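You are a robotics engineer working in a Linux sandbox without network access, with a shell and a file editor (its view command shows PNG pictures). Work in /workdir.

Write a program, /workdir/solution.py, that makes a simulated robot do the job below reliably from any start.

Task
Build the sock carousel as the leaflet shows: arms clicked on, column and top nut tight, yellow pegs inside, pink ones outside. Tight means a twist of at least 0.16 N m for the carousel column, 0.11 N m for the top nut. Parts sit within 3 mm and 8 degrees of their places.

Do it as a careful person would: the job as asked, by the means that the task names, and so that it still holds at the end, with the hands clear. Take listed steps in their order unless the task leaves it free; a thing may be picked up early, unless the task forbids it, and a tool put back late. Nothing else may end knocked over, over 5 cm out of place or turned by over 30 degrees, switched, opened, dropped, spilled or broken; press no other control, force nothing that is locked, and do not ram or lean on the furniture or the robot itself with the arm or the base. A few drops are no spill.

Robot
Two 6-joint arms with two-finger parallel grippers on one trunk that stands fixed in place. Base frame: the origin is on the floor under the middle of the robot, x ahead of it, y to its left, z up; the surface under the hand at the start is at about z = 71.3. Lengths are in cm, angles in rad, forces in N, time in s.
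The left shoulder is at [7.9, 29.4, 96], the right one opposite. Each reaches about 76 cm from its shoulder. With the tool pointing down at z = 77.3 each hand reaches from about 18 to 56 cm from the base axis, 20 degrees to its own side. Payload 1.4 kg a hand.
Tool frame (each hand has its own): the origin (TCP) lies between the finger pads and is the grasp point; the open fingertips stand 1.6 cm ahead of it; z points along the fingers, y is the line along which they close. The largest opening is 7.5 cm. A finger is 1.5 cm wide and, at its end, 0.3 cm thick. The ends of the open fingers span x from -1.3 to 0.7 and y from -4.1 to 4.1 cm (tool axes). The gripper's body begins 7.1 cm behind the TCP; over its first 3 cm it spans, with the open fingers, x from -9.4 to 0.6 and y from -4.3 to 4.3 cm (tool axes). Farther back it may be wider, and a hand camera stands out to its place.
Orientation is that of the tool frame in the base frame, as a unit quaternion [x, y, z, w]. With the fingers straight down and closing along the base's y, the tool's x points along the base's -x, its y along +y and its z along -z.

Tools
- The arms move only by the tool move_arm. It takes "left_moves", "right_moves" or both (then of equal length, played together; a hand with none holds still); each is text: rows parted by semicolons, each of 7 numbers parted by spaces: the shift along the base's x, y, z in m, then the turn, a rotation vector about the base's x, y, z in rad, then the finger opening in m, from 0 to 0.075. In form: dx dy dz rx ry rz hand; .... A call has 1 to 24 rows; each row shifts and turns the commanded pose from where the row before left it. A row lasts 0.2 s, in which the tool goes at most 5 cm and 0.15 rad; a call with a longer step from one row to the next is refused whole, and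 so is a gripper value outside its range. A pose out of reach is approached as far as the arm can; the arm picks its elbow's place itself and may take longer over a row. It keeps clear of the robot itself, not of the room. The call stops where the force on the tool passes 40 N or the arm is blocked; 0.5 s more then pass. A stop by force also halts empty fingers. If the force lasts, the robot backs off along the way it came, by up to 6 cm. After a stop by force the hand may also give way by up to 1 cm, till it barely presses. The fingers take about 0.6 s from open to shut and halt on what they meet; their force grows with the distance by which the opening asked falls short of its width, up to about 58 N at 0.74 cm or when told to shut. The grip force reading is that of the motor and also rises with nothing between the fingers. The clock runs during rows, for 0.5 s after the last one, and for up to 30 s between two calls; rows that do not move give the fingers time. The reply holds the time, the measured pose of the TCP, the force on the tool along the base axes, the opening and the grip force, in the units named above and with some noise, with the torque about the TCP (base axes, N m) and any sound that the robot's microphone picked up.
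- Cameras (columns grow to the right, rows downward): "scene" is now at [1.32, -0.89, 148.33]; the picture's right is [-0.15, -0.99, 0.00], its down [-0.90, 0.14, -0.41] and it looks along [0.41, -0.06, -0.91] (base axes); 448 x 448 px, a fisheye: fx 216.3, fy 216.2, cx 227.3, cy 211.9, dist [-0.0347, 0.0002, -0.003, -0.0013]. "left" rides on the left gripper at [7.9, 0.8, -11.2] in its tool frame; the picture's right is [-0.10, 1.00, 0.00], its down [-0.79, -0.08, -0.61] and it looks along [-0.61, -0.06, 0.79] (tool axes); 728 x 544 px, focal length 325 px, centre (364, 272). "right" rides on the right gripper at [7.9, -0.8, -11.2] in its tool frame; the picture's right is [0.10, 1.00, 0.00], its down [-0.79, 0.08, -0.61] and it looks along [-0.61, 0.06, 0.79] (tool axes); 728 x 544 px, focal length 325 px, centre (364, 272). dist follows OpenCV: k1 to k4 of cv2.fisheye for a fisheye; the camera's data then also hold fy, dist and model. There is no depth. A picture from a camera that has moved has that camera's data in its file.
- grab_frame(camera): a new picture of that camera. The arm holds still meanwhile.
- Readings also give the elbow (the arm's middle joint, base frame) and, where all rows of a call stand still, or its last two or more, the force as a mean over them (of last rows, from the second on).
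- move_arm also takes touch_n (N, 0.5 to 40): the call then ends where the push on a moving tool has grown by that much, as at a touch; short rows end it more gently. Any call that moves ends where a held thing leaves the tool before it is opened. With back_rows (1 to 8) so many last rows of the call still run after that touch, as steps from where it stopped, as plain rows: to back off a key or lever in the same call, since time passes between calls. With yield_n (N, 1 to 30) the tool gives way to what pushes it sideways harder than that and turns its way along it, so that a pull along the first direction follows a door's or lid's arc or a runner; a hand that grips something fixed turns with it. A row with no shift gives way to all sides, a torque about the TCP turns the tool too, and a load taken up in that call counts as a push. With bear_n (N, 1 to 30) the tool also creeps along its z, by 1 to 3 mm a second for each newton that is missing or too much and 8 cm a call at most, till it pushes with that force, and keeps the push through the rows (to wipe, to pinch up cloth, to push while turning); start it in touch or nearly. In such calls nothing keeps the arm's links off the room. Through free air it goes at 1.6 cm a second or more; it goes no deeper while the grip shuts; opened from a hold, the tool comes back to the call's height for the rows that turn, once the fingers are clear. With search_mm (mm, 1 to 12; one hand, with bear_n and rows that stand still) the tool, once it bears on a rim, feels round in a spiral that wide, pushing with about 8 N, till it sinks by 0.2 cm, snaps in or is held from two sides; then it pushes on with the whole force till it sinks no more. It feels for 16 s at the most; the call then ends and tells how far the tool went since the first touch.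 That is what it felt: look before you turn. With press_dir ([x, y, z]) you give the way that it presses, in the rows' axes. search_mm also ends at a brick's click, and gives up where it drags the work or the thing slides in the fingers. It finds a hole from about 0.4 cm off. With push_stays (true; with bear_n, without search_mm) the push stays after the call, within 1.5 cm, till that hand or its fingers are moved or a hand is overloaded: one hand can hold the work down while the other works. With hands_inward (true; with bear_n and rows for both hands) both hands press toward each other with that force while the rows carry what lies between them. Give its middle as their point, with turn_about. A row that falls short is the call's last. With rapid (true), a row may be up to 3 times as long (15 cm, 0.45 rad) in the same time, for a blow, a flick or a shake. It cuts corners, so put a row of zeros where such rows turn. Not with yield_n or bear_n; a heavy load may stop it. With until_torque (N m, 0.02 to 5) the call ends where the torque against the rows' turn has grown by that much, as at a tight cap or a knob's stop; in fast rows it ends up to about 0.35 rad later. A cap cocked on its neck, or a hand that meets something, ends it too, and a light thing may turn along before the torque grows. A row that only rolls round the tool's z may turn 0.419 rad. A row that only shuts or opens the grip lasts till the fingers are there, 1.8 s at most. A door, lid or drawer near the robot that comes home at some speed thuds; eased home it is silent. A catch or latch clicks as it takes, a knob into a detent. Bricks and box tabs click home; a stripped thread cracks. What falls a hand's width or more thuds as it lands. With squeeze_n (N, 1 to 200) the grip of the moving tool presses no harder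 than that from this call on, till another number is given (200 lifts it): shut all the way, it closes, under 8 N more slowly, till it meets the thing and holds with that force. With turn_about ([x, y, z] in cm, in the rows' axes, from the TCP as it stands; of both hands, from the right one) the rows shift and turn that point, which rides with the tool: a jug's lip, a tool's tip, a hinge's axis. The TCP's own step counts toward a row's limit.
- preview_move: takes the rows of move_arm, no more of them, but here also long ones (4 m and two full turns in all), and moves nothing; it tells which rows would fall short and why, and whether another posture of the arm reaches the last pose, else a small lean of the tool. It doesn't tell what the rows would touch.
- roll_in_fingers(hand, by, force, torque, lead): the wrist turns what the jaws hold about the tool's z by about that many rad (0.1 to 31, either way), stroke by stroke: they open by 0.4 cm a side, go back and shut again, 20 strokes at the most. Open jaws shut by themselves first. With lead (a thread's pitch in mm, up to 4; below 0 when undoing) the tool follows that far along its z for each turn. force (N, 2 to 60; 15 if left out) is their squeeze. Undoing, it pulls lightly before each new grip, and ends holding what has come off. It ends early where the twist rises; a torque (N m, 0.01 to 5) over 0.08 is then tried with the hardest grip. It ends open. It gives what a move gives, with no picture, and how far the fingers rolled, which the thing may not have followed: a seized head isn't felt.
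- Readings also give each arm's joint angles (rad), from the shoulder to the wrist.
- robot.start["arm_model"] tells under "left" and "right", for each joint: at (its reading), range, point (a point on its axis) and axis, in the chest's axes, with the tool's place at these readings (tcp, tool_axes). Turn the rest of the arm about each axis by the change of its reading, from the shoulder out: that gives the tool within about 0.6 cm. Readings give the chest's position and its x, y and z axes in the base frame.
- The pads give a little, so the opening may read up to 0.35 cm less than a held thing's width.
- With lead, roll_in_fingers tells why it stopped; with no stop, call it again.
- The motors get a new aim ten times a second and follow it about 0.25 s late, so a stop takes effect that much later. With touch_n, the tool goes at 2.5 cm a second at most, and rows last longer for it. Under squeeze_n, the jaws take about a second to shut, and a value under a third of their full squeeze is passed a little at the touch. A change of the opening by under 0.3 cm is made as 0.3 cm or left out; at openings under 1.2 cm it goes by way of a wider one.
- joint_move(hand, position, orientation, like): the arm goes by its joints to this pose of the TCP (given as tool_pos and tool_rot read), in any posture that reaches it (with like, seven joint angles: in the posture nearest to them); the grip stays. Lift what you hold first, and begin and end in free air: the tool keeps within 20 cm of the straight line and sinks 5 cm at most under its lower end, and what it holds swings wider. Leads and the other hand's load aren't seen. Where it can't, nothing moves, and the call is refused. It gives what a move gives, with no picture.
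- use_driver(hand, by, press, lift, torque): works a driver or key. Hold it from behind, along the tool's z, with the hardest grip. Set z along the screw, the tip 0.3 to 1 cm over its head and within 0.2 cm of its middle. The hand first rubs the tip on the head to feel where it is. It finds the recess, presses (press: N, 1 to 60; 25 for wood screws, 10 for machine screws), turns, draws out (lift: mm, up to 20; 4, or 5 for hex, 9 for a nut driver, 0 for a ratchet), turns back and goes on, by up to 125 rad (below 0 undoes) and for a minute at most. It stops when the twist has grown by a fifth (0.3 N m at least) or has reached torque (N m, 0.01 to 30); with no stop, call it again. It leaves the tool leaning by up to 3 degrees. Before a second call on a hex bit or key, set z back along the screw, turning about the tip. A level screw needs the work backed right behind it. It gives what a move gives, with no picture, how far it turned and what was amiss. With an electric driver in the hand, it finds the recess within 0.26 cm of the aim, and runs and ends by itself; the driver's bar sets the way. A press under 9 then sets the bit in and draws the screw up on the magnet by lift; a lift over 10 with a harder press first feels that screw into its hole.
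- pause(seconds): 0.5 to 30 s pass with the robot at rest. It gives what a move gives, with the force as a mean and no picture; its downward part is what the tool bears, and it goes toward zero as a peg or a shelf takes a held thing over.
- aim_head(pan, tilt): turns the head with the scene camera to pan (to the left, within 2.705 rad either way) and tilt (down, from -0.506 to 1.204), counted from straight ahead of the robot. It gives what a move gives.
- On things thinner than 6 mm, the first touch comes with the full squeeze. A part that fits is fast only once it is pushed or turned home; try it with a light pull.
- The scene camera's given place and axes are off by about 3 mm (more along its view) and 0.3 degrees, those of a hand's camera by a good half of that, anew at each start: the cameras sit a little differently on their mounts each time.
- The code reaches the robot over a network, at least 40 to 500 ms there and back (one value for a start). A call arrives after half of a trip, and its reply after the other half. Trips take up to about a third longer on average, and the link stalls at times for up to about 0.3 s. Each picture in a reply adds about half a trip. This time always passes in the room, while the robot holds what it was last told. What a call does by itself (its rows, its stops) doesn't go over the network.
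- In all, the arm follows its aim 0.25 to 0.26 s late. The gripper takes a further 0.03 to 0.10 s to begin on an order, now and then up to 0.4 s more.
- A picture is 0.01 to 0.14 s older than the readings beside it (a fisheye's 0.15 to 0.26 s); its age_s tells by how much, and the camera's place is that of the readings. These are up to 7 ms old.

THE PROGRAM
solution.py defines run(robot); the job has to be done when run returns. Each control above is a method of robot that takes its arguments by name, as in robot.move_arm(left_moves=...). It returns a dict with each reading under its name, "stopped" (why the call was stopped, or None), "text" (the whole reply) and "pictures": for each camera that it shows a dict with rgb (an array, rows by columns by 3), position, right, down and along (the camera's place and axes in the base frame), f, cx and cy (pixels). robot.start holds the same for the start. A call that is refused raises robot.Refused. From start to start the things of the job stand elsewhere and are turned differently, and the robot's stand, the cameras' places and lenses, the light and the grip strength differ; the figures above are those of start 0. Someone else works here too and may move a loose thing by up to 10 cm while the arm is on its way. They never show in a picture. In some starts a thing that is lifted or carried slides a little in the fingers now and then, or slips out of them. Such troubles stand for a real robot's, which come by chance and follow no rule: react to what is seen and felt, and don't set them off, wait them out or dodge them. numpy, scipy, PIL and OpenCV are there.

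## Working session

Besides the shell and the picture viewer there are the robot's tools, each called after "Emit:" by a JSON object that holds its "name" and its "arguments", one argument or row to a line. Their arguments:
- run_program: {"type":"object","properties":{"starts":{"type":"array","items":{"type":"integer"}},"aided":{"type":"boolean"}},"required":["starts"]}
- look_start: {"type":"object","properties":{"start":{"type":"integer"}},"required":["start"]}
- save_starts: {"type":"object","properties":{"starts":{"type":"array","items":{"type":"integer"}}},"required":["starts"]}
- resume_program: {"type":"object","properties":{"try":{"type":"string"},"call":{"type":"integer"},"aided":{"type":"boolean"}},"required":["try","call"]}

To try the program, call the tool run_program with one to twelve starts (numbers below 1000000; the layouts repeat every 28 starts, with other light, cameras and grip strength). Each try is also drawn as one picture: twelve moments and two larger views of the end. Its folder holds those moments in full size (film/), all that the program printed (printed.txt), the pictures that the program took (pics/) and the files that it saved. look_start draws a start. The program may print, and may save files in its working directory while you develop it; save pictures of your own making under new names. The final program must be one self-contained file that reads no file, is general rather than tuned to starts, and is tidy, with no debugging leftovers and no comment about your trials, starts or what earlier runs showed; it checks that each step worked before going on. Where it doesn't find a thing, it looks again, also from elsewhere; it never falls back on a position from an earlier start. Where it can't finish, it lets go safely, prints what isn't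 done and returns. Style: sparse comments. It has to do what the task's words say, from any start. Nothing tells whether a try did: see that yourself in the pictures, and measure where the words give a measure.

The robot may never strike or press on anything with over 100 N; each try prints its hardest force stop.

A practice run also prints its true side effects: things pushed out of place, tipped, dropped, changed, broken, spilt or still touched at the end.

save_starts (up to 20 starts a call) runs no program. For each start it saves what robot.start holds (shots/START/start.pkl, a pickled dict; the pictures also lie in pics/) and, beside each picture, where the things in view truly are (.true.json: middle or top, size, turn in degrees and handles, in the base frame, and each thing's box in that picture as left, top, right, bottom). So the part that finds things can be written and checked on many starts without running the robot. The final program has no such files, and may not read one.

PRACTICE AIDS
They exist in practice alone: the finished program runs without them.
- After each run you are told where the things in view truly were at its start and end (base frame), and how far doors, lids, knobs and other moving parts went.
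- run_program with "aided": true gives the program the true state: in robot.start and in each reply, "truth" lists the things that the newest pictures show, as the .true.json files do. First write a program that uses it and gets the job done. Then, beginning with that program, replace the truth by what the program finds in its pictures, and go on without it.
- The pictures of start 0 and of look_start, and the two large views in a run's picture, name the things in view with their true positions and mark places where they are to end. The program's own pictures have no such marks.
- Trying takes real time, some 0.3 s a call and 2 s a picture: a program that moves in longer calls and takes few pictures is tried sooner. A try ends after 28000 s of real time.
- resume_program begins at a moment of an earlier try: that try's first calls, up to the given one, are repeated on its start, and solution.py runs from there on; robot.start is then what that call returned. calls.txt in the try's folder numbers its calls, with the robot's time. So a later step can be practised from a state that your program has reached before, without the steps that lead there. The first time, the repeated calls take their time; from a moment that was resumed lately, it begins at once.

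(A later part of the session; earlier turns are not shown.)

```bash
cd /workdir && wc -l dev/src/*.py && cat dev/go && cat /tmp/x.py && ls runs | tail -20
```

```text
   106 dev/src/a_geom.py
   182 dev/src/b_shapes.py
   463 dev/src/c_vision.py
   324 dev/src/d_arm.py
   255 dev/src/e_space.py
   236 dev/src/f_hand.py
   366 dev/src/g_job.py
   898 dev/src/h_build.py
  2830 total
#!/bin/bash
# dev/go [RUN CALL [code]] : build solution.py that resumes from a saved state (or runs from the start)
cd /workdir
if [ -n "$1" ]; then d=$(ls -d runs/$(printf %03d ${1%%.*})_start$( [[ $1 == *.* ]] && echo ${1##*.} || echo '*')); echo $d; boot="robot,W=boot(robot,'/workdir/$d/state_$2.pkl')"; else boot="robot=Logged(robot); W=WORK[0]=Builder(robot)"; fi
cat > /tmp/main.py <<EOT
def run(robot):
    $boot
    try:
        ${3:-W.build()}
    except Exception: traceback.print_exc(file=sys.stdout)
    robot.save()
EOT
python3 dev/build.py dev/devrun.py dev/xlib.py /tmp/x.py /tmp/main.py && python3 -c "import solution" && python3 -m pyflakes solution.py 2>/dev/null | head
def compare(W,kind,tag):
    word={ARM:'carousel arm',HUB:'hub',NUT:'nut',COLUMN:'column'}.get(kind,kind.colour)
    T=[t for t in true_things(W.robot,word) if 'thumb' not in t['name']]
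    trace('CMP',tag,kind.name,'truth',[(t['centre'],t['yaw'],t['tilt']) for t in T],'map',[(p.middle.round(1).tolist(),round(float(np.arccos(p.frame[2,2].clip(-1,1)))*57.3),round(p.merit,2),p.perched) for p in W.map.of(kind)])
    return T
def drop_test(W,kinds):
    rng=np.random.default_rng(int(W.robot.start['left_tool_pos'][0]*100))
    W.attempt(W.look_round); checkpoint(W)
    def one(kind):
        if not W.search(kind,1,8): return
        parts=[p for p in W.map.sure(kind) if W.remoteness(p.middle)<18]
        if not parts: return
        part=parts[rng.integers(len(parts))]
        moves=W.detours(part,lambda f:0)
        if not moves: return
        move=min(moves,key=lambda m:m.cost+2*rng.random()); hand=move.hand
        trace('move',kind.name,move.cost,hand.name,move.grip.leans,move.grip.costs,move.grip.widths,None,part.middle)
        W.pick(move)
        tool=shifted(hand.here,rng.uniform(0,0.5)*(W.carousel.frame-hand.here)[:3,3]*(X+Y)+rng.uniform(1,7)*Z)
        if kind is ARM:
            axis=(hand.here@hand.load.seat)[:3,0]
            for k in range(20):
                t=nudge(tool,np.r_[0,0,0,rng.choice([-1,1])*rng.uniform(0.7,1.1)*axis])
                if W.heights().arm_clearance(hand,hand.joints_for(t)[None],hand.points())[0]>=1: tool=t; break
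        if hand.reaches(tool): W.travel(hand,hand.joints_for(tool))
        hand.stay(2,hand.load.width+0.8); hand.stay(1,0)
        trace('DROP',kind.name,hand.here[:3,3])
        W.recover(); compare(W,kind,'after drop'); checkpoint(W)
    def mend():
        W.search(ARM,4,3)
        odd=[p for p in W.map.sure(ARM) if not p.upright]
        if W.upturned is None and odd:
            part=odd[0]; moves=W.shifts(part,lambda f:W.remoteness(f[:3,3]))+W.detours(part,lambda f:30*(f[2,2]<0.9))
            if not moves: trace('NO MOVE'); return False
            W.carry_out(min(moves,key=lambda m:m.cost)); compare(W,ARM,'after edge'); return True
        if W.upturned is None:
            T=[t for t in true_things(W.robot,'carousel arm') if t['tilt']>170]
            if not T: return False
            W.upturned=np.array(T[0]['centre'])
        W.carry_out(W.choose(ARM)); compare(W,ARM,'after topple' if W.upturned is None else 'after detour'); return True
    W.upturned=np.array([40.,0,74])
    for kind in kinds:
        for k in range(5):
            try:
                if not W.attempt(mend): break
            except Trouble: W.upturned=None; break
            checkpoint(W)
        if W.robot.n>620: break
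        W.attempt(one,kind)
059_start12
059_start25
059_start26
059_start35
060_start29
060_start33
060_start34
060_start39
060_start41
060_start42
061_start44
061_start46
061_start48
061_start49
061_start51
061_start52
062_start48
062_start55
063_start48
063_start55
```

```bash
cd /workdir && cat dev/src/h_build.py | sed -n 1,520p
```

```text
# ---------------------------------------------------------------- the carousel

HUB_SEAT, NUT_SEAT = FOOT_TOP + COLLAR_TOP, FOOT_TOP + SPINDLE_TOP
ARM_SLOTS = about(Z, yaws(4, 2 * PI)) @ pose([PIN_RADIUS - PIN_HOLE, 0, HUB_TOP])
SAG = 0.065


@dataclass
class Fitting:
    """slots: where the parts of a kind belong, on the foot or on the hub. lip: the part's point that leads in.
    entry: its way from the first touch to the seat. weights: how much each miss counts then. rest: where it is let go."""
    slots: np.ndarray
    lip: tuple
    entry: float
    weights: np.ndarray
    rest: float = 0.0

    @property
    def hover(self):
        return self.entry - self.rest + 1.8


def tolerating(*slack, on_pin=False):
    """A pin that is pushed sideways turns with the hub, so such a miss also counts as a turn."""
    weights = np.diag(1 / np.array(slack))
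    weights[5, 1] = -on_pin * weights[5, 5] / PIN_RADIUS
    return weights


ROUND = tolerating(0.08, 0.08, 0.3, 0.04, 0.04, 1)
SQUARE = tolerating(0.07, 0.3, 0.15, 0.05, 0.05, 0.025, on_pin=True)
FITTINGS = {COLUMN: Fitting(pose([FOOT_TOP * Z]), (0, 0, 0), STUD_TOP - FOOT_TOP, ROUND, 0.4),
            HUB: Fitting(pose([HUB_SEAT * Z]), (0, 0, 0), COLUMN_TOP - COLLAR_TOP, ROUND),
            ARM: Fitting(ARM_SLOTS, (PIN_HOLE, 0, 0), PIN_TOP - HUB_TOP,
                         tolerating(0.055, 0.07, 0.3, 0.04, 0.04, 0.045, on_pin=True)),
            NUT: Fitting(pose([NUT_SEAT * Z]), (0, 0, 0), COLUMN_TOP - SPINDLE_TOP, ROUND, 0.6),
            **{kind: Fitting(ARM_SLOTS @ pose([PEG_HOLES[colour], 0, ARM_TOP - PEG_NECK]), (0, 0, 0), PEG_NECK,
                             tolerating(0.15, 0.04, 0.3, 0.05, 0.06, 0.06)) for colour, kind in PEGS.items()}}
ON_HUB = (ARM, *PEGS.values())


def find_arm(picture, guess, hole):
    """Fits an arm of the carousel that may lie a good way from guess."""
    def best(frames, count):
        return sorted(frames, key=lambda frame: -agreement(picture, ARM.shape, frame, 3))[:count]
    trials = best([guess @ pose([hole, 0.16 * across, 0], 0.04 * turn * Z) @ pose(-hole * X)
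                   for across, turn in product(range(-5, 6), range(-3, 4))], 3)
    trials = [best(trial @ pose(np.outer(np.linspace(-1, 1, 13), X)), 1)[0] for trial in trials]
    prior = stiffness([0.15] * 3 + [0.025] * 3)
    return max((fit([picture], ARM.shape, trial, prior, reaches=(4, 3, 2, 2)) for trial in trials + [guess]),
               key=lambda result: result.met)


class Carousel:
    """What has been built. filled lists kinds with their slots' numbers. The hub spins and rocks on its spindle, and
    each arm keeps the skew with which it has clicked on."""

    def __init__(self, place):
        self.frame, self.filled, self.unchecked = pose([*place[:2], TABLE]), [], []
        self.spun, self.skews, self.lost = np.eye(4), np.zeros(4), False
        self.update()

    def update(self):
        self.stem, self.rotor = Shape().add(FOOT.shape, UPRIGHT), Shape().add(DISC, UPRIGHT).add(PINS, UPRIGHT)
        for kind, index in self.filled:
            if kind in (COLUMN, ARM, NUT):
                (self.rotor if kind is ARM else self.stem).add(kind.shape, self.seat(kind, index))

    def add(self, kind, index):
        self.filled.append((kind, index))
        self.unchecked.append((kind, index))
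        self.update()

    def remove(self, kind, index):
        self.filled.remove((kind, index))
        self.skews[index] *= kind is not ARM
        self.update()

    def count(self, kind):
        return (kind is FOOT) + sum(other is kind for other, _ in self.filled)

    @property
    def hub(self):
        return self.frame @ pose(HUB_SEAT * Z) @ self.spun

    def seat(self, kind, index):
        pin = ARM_SLOTS[index] @ pose(PIN_HOLE * X)
        return pin @ about(Z, self.skews[index] * (kind in ON_HUB)) @ inverse(pin) @ FITTINGS[kind].slots[index]

    def slot(self, kind, index):
        return (self.hub if kind in ON_HUB else self.frame) @ self.seat(kind, index)

    def pegs(self):
        return [(kind.shape, self.slot(kind, index)) for kind, index in self.filled if kind in PEGS.values()]

    def pieces(self):
        return [(FOOT.shape, self.frame)] + [(kind.shape, self.slot(kind, index)) for kind, index in self.filled]

    def bodies(self):
        return [(self.stem, self.frame)] + [(self.rotor, self.hub)] * self.count(HUB) + self.pegs()

    def rockings(self):
        """The hub as it was, level, and sagging to its heavy side."""
        level = about(Z, heading(self.spun[:3, 0]))
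        heavy = sum((ARM_SLOTS[index, :3, 0] for kind, index in self.filled if kind is ARM), np.zeros(3))
        sagging = level @ pose(1.6 * SAG * Z, SAG * np.cross(Z, unit(heavy)))
        return [self.spun, level] + [sagging] * bool(length(heavy) > 0.5) if self.count(ARM) else [level]

    def fit_stem(self, picture, shape, frame):
        prior = stiffness([0.4, 0.4, 0.12, 0.006, 0.006, 0.01])
        others = [(other, frame @ inverse(self.frame) @ place) for other, place in self.bodies()[1:]]
        return fit([picture.covered(others, 0.15)], shape, frame, prior, reaches=(8, 6, 4, 3, 2, 2))

    def fit_rotor(self, picture, foot, turn, slack):
        seat, scene = foot @ pose(HUB_SEAT * Z), picture.covered([(self.stem, foot)], -0.02)
        turns = np.arange(-int(turn / 0.025), int(turn / 0.025) + 1) * 0.025
        trials = [(agreement(scene, self.rotor, seat @ about(Z, angle) @ rocking, 3) - 0.05 * min(abs(angle), 0.5),
                   seat @ about(Z, angle) @ rocking) for rocking in self.rockings()[:3 if turn else 1] for angle in turns]
        scene = scene.covered([(shape, seat @ self.spun @ inverse(self.hub) @ frame) for shape, frame in self.pegs()]
                              * (turn < 0.3), 0.1)
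        prior = stiffness([slack, slack, 0.1, *[0.03 if self.count(ARM) else 0.003] * 2, 0.04 if turn else 0.012])

        def fit_from(frame):
            centre = shifted(frame, (seat - frame)[:3, 3])
            return fit([scene], self.rotor, frame, prior, centre, (8, 6) * (slack > 0.1) + (4, 3, 2, 2))
        best = max((fit_from(frame) for _, frame in sorted(trials, key=lambda trial: -trial[0])[:4]), key=lambda one: one.met)
        if best.met > 0.8 and turn < 1 or self.count(ARM) in (0, ARM.count):
            return best
        # a quarter turn off, most arms still match
        return max([best] + [fit_from(best.frame @ about(Z, angle)) for angle in yaws(4, 2 * PI)[1:]],
                   key=lambda one: (one.met - 0.4) * one.count - 20 * abs(gap(one.frame, self.hub)[5]))

    def locate(self, picture, turn=0.0):
        """Finds the foot, and the hub, which may have spun by turn; gives the foot's pose as this picture has it."""
        stem, least = self.fit_stem(picture, self.stem, self.frame), 0.5
        if stem.met < least and stem.count > 40:
            shapes, least = [self.stem] + [FOOT.shape] * (not self.count(HUB)), 0.35
            guesses = [snap(picture, FOOT, self.frame, 3), *hunt(picture.covered(self.bodies()[1:], 0.5), self.stem, self.frame, 1.5)]
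            stem = max(stem, *(self.fit_stem(picture, *pair) for pair in product(shapes, guesses)), key=lambda result: result.met)
        found = stem.met >= least and stem.count > 15
        foot = stem.frame if found else self.frame
        LAST[:] = stem, None
        if self.count(HUB):
            feet = [foot] if found else [foot, *shifted(foot, ring(0.8, 0, 6))]
            rotor = max((self.fit_rotor(picture, each, turn, 0.1 if found else 0.5) for each in feet), key=lambda result: result.met)
            whole = self.count(ARM) == ARM.count
            if found and self.count(ARM) and rotor.met < (0.5 if whole else 0.65):
                other = self.fit_rotor(picture, foot, PI / 4 if whole else PI, 0.1)
                rotor = other if other.met > max(rotor.met + 0.15, 0.55) else rotor
            LAST[1] = rotor
            if not found and rotor.met > 0.6:
                foot, found = shifted(foot, (rotor.frame - self.hub)[:3, 3]), True
            if found:
                self.spun = inverse(foot @ pose(HUB_SEAT * Z)) @ rotor.frame
        if not found and stem.count > 40:
            self.lost = True
            raise Trouble('the carousel is not where it was')
        self.frame = pose([*foot[:2, 3], TABLE])
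        return foot

    def seen_slot(self, picture, foot, kind, index):
        """A slot's pose in a picture that has the foot there. A peg's is taken from its own arm."""
        drift = foot @ inverse(self.frame)
        if kind not in PEGS.values():
            return drift @ self.slot(kind, index)
        scene = picture.covered([(self.stem, foot)] + [(shape, drift @ frame) for shape, frame in self.pegs()], 0.1)
        arm = find_arm(scene, drift @ self.slot(ARM, index), PEG_HOLES[kind.colour])
        trace('   arm', arm.met, arm.count, gap(arm.frame, drift @ self.slot(ARM, index)))
        LAST[2:] = [arm]
        if arm.met < 0.4:
            raise Trouble('the arm for the %s is not to be made out' % kind.name)
        return arm.frame @ inverse(self.seat(ARM, index)) @ self.seat(kind, index)

    def sight(self, picture, kind, index, turn=0.0):
        return self.seen_slot(picture, self.locate(picture, turn), kind, index)

    def inspect(self, picture, foot, kind, index):
        """How far above its seat a fitted part stands: inf if it is missing, nan if this picture cannot tell."""
        try:
            seat, lip = self.seen_slot(picture, foot, kind, index), FITTINGS[kind].lip
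        except Trouble:
            return np.nan
        others = [(entry[0].shape, foot @ inverse(self.frame) @ self.slot(*entry)) for entry in self.filled if entry != (kind, index)]
        scene = picture.covered([(FOOT.shape, foot)] + others, -0.02).tinted(kind.colour)
        trials = shifted(seat, np.outer(np.arange(0, FITTINGS[kind].entry, 0.15), Z))
        start = max(trials, key=lambda frame: agreement(scene, kind.shape, frame, 3))
        result = fit([scene], kind.shape, start, stiffness([0.06, 0.06, 0.2, 0.02, 0.02, 0.02]), reaches=(4, 3, 2, 2))
        points = carry(result.frame, 0.8 * cloud(kind.shape, 0.4) + 0.2 * kind.shape.middle)
        shown = scene.shows(points)
        colour = picture.masks[kind.colour][picture.index(points[shown])].sum() / (shown.sum() + 1)
        height = point(result.frame - seat, lip)[2]
        trace('inspect', kind.name, index, height, 'met', result.met, result.count, 'colour', colour, shown.mean())
        if shown.mean() < 0.2 or result.count < 20:
            return np.nan
        return height if result.met > 0.4 and colour > 0.3 else np.inf if colour < 0.3 else np.nan


LAST = []


# ---------------------------------------------------------------- building

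def regard_load(hand, picture):
    """Finds how the part sits in the fingers; it can slide and swivel between the pads."""
    load, pads = hand.load, hand.here @ pose(0.7 * Z)
    shape, scene, last = load.kind.shape, picture.tinted(load.kind.colour), hand.here @ load.seat

    def fit_from(start, centre):
        arm = lever(pads[:3, 3] - centre[:3, 3])
        prior = arm.T @ stiffness([0.2, 0.06, 0.15, 0.02, 0.06, 0.02], pads[:3, :3]) @ arm
        return fit([scene], shape, start, prior, centre, (7, 5, 4, 3, 2, 2))
    result = fit_from(last, hand.here @ load.taken)
    if result.met < 0.7:
        slips = [pads @ pose([0.3 * x, 0, 0.3 * z], 0.1 * turn * Y) @ inverse(pads) @ last
                 for x, z, turn in product(range(-3, 4), repeat=3)]
        slips.sort(key=lambda frame: -agreement(scene, shape, frame, 4))
        other = max((fit_from(slip, slip) for slip in slips[:5]), key=lambda option: option.met)
        if other.met > result.met + 0.1:
            result, load.taken = other, inverse(hand.here) @ other.frame
    load.seat = inverse(hand.here) @ result.frame
    trace('   held', result.met, result.count, load.seat[:3, 3])
    return result.met


def skew_of(arm, slot):
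    """How far an arm on its pin is turned from straight out, by the hub's turn and by where the hub's middle lies."""
    middle = point(inverse(arm) @ slot, (PIN_HOLE - PIN_RADIUS) * X)
    return (gap(arm, slot)[5] + middle[1] / PIN_RADIUS) / 2


class Hunch:
    """Guesses at how far a slot truly lies from where it is seen. A picture tells least along its line of sight."""
    GRID = np.array(list(product(np.linspace(-3, 3, 25), *[np.linspace(-3, 3, 7)] * 2)))

    def __init__(self, sight, weights):
        self.errors = self.GRID @ [0.2 * sight, 0.045 * X, 0.045 * Y] - 0.05 * sight
        self.odds, self.weights, self.heights = (1 + self.GRID ** 2 / 6).prod(1) ** -3.5, weights, []

    def chance(self, misses):
        return np.exp(-length(misses @ self.weights) ** 2 / 2)

    def best(self):
        fitness = 0.05 + np.exp(-(np.mean(self.heights or [0], 0) / 0.08) ** 2 / 2)
        shares = self.chance(self.errors[:, None] - self.errors) * self.odds * fitness
        return np.average(self.errors, 0, shares[shares.sum(1).argmax()])

    def landed(self, aimed, seen):
        """The load has come down on the rim, or on its bevel; it was aimed, and is seen, this far from the rim's middle."""
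        misses = seen - self.errors
        self.heights.append(misses[:, 2] + 0.1 * self.chance(misses / 2))
        self.odds *= (1 - 0.7 * self.chance(misses)) * (1 - 0.5 * self.chance(aimed - self.errors))


SWEEP = 1.8


@dataclass
class Thread:
    """knob: the height at which the part is turned; twist: the reading at which it is tight, joint friction included."""
    knob: float
    strokes: int
    twist: float


THREADS = {COLUMN: Thread(7.5, 7, 0.42), NUT: Thread(2.2, 12, 0.36)}


# poses from which an arm falls to where it lies, but with its other face up
LEANING = np.array([about(Z, turn) @ pose(-side * ARM_END * X, -side * slope * Y) @ pose([side * ARM_END, 0, ARM_TOP], PI * X)
                    for turn, side, slope in product((0, PI), (-1, 1), (1.1, 1.22))])


def fallen(frame):
    flat = max(frame @ inverse(LEANING[:4]), key=lambda option: option[2, 2])
    return lying_at(ARM, UPRIGHT, heading(flat[:3, 0]), flat[:3, 3])


def cheapest(moves):
    return min((move.cost for move in moves), default=np.inf)


class Builder(Workplace):
    def confirm(self, picture, part, guess, planned, slack):
        """The motion that takes the part from planned to where this picture has it, near guess. A flat view does not
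        tell how a standing peg is turned."""
        kind, corners = part.kind, carry(part.frame, part.kind.shape.corners)
        others = [(other.kind.shape, guess @ inverse(kind.like(part.frame, guess)) @ other.frame)
                  for other in self.map.parts if other is not part and length(other.middle - part.middle) < 15]
        others = [(shape, frame) for shape, frame in others + [(CHEST, UPRIGHT), (LEAFLET, self.room.leaflet)] + self.carousel.pieces()
                  if shape.hides(carry(inverse(frame), corners), point(inverse(frame), picture.eye)).any()]
        scene = picture.covered(others, 0.05)
        sighting = judge(scene, kind, guess, 0, 0.2)
        if sighting.fit.met < 0.65:
            sighting = max(sighting, judge(scene, kind, snap(scene, kind, guess, 1.5), 0, 0.2), key=lambda one: one.fit.met)
        seen, inside = coverage(scene, kind, sighting.fit.frame)[:2]
        frame = shifted(sighting.frame, point(sighting.fit.frame - sighting.frame, kind.shape.middle))
        if kind in PEGS.values() and part.upright and unit(picture.eye - part.middle)[2] < 0.4:
            frame = nudge(frame, gap(kind.like(guess, frame), frame) * [0, 0, 0, 1, 1, 1])
        trace('confirm', kind.name, sighting.fit.met, sighting.fit.count, inside, seen, gap(frame, planned), gap(frame, sighting.frame)[:3])
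        if part not in self.map.parts or sighting.fit.met < 0.45 or sighting.fit.met + max(inside, 0.25) < 1.05:
            if part in self.map.parts and others and seen < 0.35 and part.looks > 2:
                return kind.like(guess, planned) @ inverse(planned)
            part.merit *= 0.8 if inside > 0.2 else 0.5
        elif self.map.agrees(replace(part, frame=frame), planned, slack):
            return kind.like(frame, planned) @ inverse(planned)
        else:
            self.map.put(kind, shifted(sighting.frame, (part.rest - sighting.frame)[2, 3] * Z), 0.6, part)
        raise Trouble('the %s is not where it was' % kind.name)

    def approach(self, move, way, opening):
        """Comes to within way of a grip and looks at the part again; gives the motion that mends the plan."""
        hand, part, planned = move.hand, move.part, move.part.frame
        self.travel(hand, hand.joints_for(shifted(move.source @ move.grip.frames[0], way)), opening)
        picture = self.scan(hand)
        picture.camera, guess = hand.here @ hand.lens(), part.frame
        for seen, relative, _ in picture.view.notes:
            if seen is part:
                guess = shifted(guess, point(picture.camera @ relative - guess, part.kind.shape.middle))
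        return self.confirm(picture, part, guess, planned, 1.3)

    def pick(self, move):
        hand, part, grip, width = move.hand, move.part, move.grip.frames[0], move.grip.widths[0]
        planned, tool = part.frame, move.source @ grip
        motion = self.approach(move, -6 * tool[:3, 2], width + 1.9)
        hand.settle(motion @ tool @ pose(-2.4 * Z), 0.3, 3)
        tool = self.confirm(hand.look(), part, motion @ planned, motion @ planned, 0.5) @ motion @ tool
        # this posture is shunned from now on, unless the grip takes
        hand.failures.append(hand.joints_for(move.source @ grip))
        if not hand.slide(tool, 0.8):
            raise Trouble('something is in the way of the %s' % part.kind.name)
        hand.settle(tool, 0.3, 3)
        trace('pick miss', gap(tool, hand.here))
        if length(gap(tool, hand.here)[:3]) > 0.7:
            raise Trouble('the fingers do not get round the %s' % part.kind.name)
        hand.stay(1, 0, squeeze_n=200)
        self.map.parts.remove(part)
        if part.kind in PEGS.values() and part.upright and move.index is None:
            move = move.settled(hand.width)
        step = gap(inverse(hand.here) @ tool, UPRIGHT) * [1, 0, 1, 0, 1, 0]
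        seat = pose(step[:3], step[3:]) @ inverse(move.grip.frames[0])
        hand.load = Load(part.kind, seat, seat, move.grip.widths[0], move)
        hand.check_load()
        hand.failures.pop()
        hand.lift(4)
        hand.check_load()

    def drag(self, move):
        hand, part, handle = move.hand, move.part, move.handle
        tool = self.approach(move, 4 * Z, 0.0) @ move.source @ move.grip.frames[0]
        hand.settle(shifted(tool, 1.3 * Z), 0.25, 3)
        hand.failures.append(hand.joints)
        hand.slide(tool, 0.4, push=0.8 * handle.push)
        start, self.tumbled = hand.here, self.tumbled or part.kind is ARM
        trace('drag from', gap(start, tool), hand.force, near(hand.robot, part.kind.name, part.middle, 8))
        hand.slide(shifted(tool, move.way / handle.share), 0.6, push=handle.push)
        self.map.put(part.kind, shifted(part.frame, handle.share * (hand.here - start)[:3, 3] * (X + Y)), 0.55, part)
        trace('drag to', gap(hand.here, tool), hand.force, move.way)
        hand.lift(4, 0.8)
        self.scan(hand)
        trace('dragged', near(hand.robot, part.kind.name.split()[-1], part.middle, 12))
        if any(length(other.middle - part.middle) < 0.25 * length(move.way) for other in self.map.of(part.kind)):
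            raise Trouble('the %s does not follow the fingertips' % part.kind.name)
        hand.failures.pop()

    def let_go(self, hand, way):
        hand.stay(2, hand.load.width + 1.2)
        hand.load = None
        hand.slide(shifted(hand.here, 1.5 * unit(way)), 0.8)
        hand.slide(shifted(hand.here, way - 1.5 * unit(way)))

    def set_down(self, hand, target):
        """Puts the load on the table, as nearly at target as the way it sits in the fingers allows."""
        load = hand.load

        def best_tool():
            exact, planned = target @ inverse(load.seat), target @ load.move.grip.frames[0]
            tools = nudge(exact, np.outer(np.linspace(0, 1, 8), gap(planned, exact)))
            fits = hand.reaches(tools) & hand.reaches(shifted(tools, 3 * Z))
            chosen = tools[fits.argmax() if fits.any() else -1]
            return shifted(chosen, (carry(exact, load.points)[:, 2].min() - carry(chosen, load.points)[:, 2].min()) * Z)
        self.travel(hand, hand.joints_for(shifted(best_tool(), 3 * Z)))
        hand.check_load()
        regard_load(hand, hand.look())
        tool = best_tool()
        hand.settle(shifted(tool, 0.7 * Z), 0.15, 3)
        if carry(tool, load.points)[:, 2].min() < TABLE + 1.5:
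            hand.land(tool)
        trace('set down', near(hand.robot, load.kind.name.split()[-1], target[:3, 3], 8))
        frame = shifted(target, (hand.here @ load.seat - target)[:3, 3] * (X + Y))
        if load.kind is ARM and self.upturned is not None:
            frame, self.upturned = (fallen(frame), None) if frame[2, 2] < -0.2 else (frame, frame[:3, 3])
        self.map.put(load.kind, frame, 0.7)
        self.let_go(hand, -6 * hand.here[:3, 2] if hand.here[2, 2] > -0.54 else 5 * Z)
        self.scan(hand)

    def aim_load(self, hand, index, turn, free=True):
        """Looks at the carousel, and at the load while that hangs free; gives the pose of the load's slot."""
        hand.check_load()
        picture, kind = hand.look(), hand.load.kind
        if free and regard_load(hand, picture) < 0.45:
            raise Trouble('the %s is not held as it should be' % kind.name)
        held = hand.here @ hand.load.seat
        picture.cover(kind.shape, held, 0.1)
        slot = kind.like(self.carousel.sight(picture, kind, index, turn), held)
        debug(hand, picture, held, slot)
        return slot

    def line_up(self, hand, index, offset):
        """Brings the load's lip to just above the rim of its slot, offset from where that is seen; gives this rim."""
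        kind, fitting = hand.load.kind, FITTINGS[hand.load.kind]
        for look in range(5):
            rim = shifted(self.aim_load(hand, index, 0.2 * (look == 0)), fitting.entry * Z + offset) @ pose(fitting.lip)
            tip = hand.load.seat @ pose(fitting.lip)
            over = (hand.here @ tip - rim)[:3, 3]
            if over[2] < -0.1 and length(over[:2]) < 0.35:
                return rim
            if not hand.reaches(shifted(rim, np.outer([1, fitting.rest - fitting.entry], Z)) @ inverse(tip)).all():
                raise Trouble('the %s is held too much askew' % kind.name)
            aim = tip, rim, 0.45, fitting.weights
            miss = length(hand.miss(*aim)[0])
            trace('   miss', hand.miss(*aim)[0])
            if look and miss < 0.7 + 0.25 * look:
                break
            if miss > 4:
                hand.settle(shifted(rim, (1.1 if over[2] > 1.4 else 0.55) * Z) @ inverse(tip), 0.3, 2)
            if miss <= 4 or over[2] <= 1.4:
                hand.trim(*aim)
        if length(hand.miss(*aim)[0]) > 4:
            raise Trouble('the %s does not come in line' % kind.name)
        return rim

    def insert(self, hand, index):
        """Dips the load past the rim of its slot and takes it home; learns from each landing on the rim."""
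        load, fitting = hand.load, FITTINGS[hand.load.kind]
        sight = unit(hand.here[:3] @ (load.seat @ pose(fitting.lip) - hand.lens())[:, 3])
        hunch = Hunch(sight, self.carousel.slot(load.kind, index)[:3, :2] @ fitting.weights[:2, :2])
        is_peg = load.kind in PEGS.values()
        for dips in range(10):
            error = hunch.best()
            rim, tip = self.line_up(hand, index, error), load.seat @ pose(fitting.lip)
            hand.dip(tip, (hand.here @ tip - rim)[2, 3] + (1.1 if is_peg else 0.85))
            trace('dip', (rim - hand.here @ tip)[2, 3], hand.force, near(hand.robot, load.kind.name.split()[-1], rim[:3, 3], 5))
            slot, tip = self.aim_load(hand, index, 0.1, load.kind is COLUMN), load.seat @ pose(fitting.lip)
            seen = (hand.here @ tip - slot @ pose(fitting.lip))[:3, 3] - fitting.entry * Z
            trace('sunk', -seen[2], error, seen)
            sunk = min((error - seen)[2], (rim - hand.here @ tip)[2, 3])
            if sunk > (0.12 if is_peg else 0.3) and self.take_home(hand, index, shifted(slot, error), sunk > 0.3 or dips > 2):
                return
            hunch.landed(error, seen)
            hand.dip(tip, min((hand.here @ tip - rim)[2, 3], 0) - 0.7)
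        raise Trouble('the %s does not go in' % load.kind.name)

    def take_home(self, hand, index, slot, sure):
        """Brings a load that seems to have entered down to its seat; tells whether it went."""
        kind, fitting = hand.load.kind, FITTINGS[hand.load.kind]
        tool = shifted(slot, fitting.rest * Z) @ inverse(hand.load.seat)
        if kind in PEGS.values():
            return self.press(hand, tool, sure) < PEG_NECK - 1.5
        if kind is not ARM:
            return hand.land(tool) < max(fitting.entry - fitting.rest - 0.55, 0.3)
        left = (self.square(hand, index, slot) - hand.here @ hand.load.seat) @ [*fitting.lip, 1]
        if not self.click(hand, shifted(hand.here, left[2] * Z)):
            if self.tumbled:
                # an arm looks the same from both faces, but it clicks only the right way up
                self.upturned = hand.here[:3, 3]
                hand.failures.pop()
            raise Trouble('the arm does not click')
        self.carousel.skews[index] = skew_of(hand.here @ hand.load.seat, self.aim_load(hand, index, 0.1, False))
        trace('skew', self.carousel.skews * 57.3)
        return True

    def square(self, hand, index, slot):
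        """Turns an arm on its pin until it points straight out, since it stays as it clicks on."""
        tip = hand.load.seat @ pose(FITTINGS[ARM].lip)
        for count in range(7):
            turn = np.r_[0, 0, 0, gap(slot, hand.here @ tip)[3:5], -skew_of(hand.here @ hand.load.seat, slot)]
            trace('square', turn * 57.3, hand.force)
            if abs(turn[5]) < 0.025 + 0.004 * count:
                break
            hand.trim(tip, nudge(hand.here @ tip, turn), 0, SQUARE, tries=2)
            slot = self.aim_load(hand, index, 0.1, False)
        return slot

    @staticmethod
    def click(hand, tool):
        """Presses harder and harder until the snap is heard."""
        joints = np.tile(hand.joints_for(tool), (2, 1))
        for push in (6, 12, 17, 22, 27, 32):
            if 'snap' in hand.heard or not hand.follow(joints, push):
                break
            trace('push', push, hand.force, hand.heard)
        hand.relax()
        return 'snap' in hand.heard

    def press(self, hand, tool, sure=True):
        """Pushes a peg down through its tight hole, little harder than it needs and slanting toward the foot."""
        way, push = 0.02 * (self.carousel.frame - tool)[:3, 3] * (X + Y) - Z, 6
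        for _ in range(16):
            before = (hand.here - tool)[2, 3]
            hand.slide(shifted(tool, max(before - 1, -1) * Z), 0.5, push=push, way=way)
            after = (hand.here - tool)[2, 3]
            trace('press', push, after, hand.force, near(hand.robot, 'peg', tool[:3, 3], 2), tr(hand.robot, 'column'))
            if before - after < 0.25:
                if after < 0.05 * (push - 6) or push > (16 if sure or after < PEG_NECK - 1.5 else 8):
                    break
                push += 3
        hand.relax()
        return after

    def mount(self, move):
        hand, kind, index = move.hand, move.part.kind, move.index
        self.travel(hand, hand.joints_for(shifted(move.target, FITTINGS[kind].hover * Z) @ inverse(hand.load.seat)))
        hand.heard = ''
        hand.failures.append(hand.joints_for(move.target @ move.grip.frames[0]))
        self.insert(hand, index)
        hand.failures.pop()
        trace('seated', hand.force, near(hand.robot, kind.name.split()[-1], move.target[:3, 3], 3))
        self.let_go(hand, 4.5 * Z)
```

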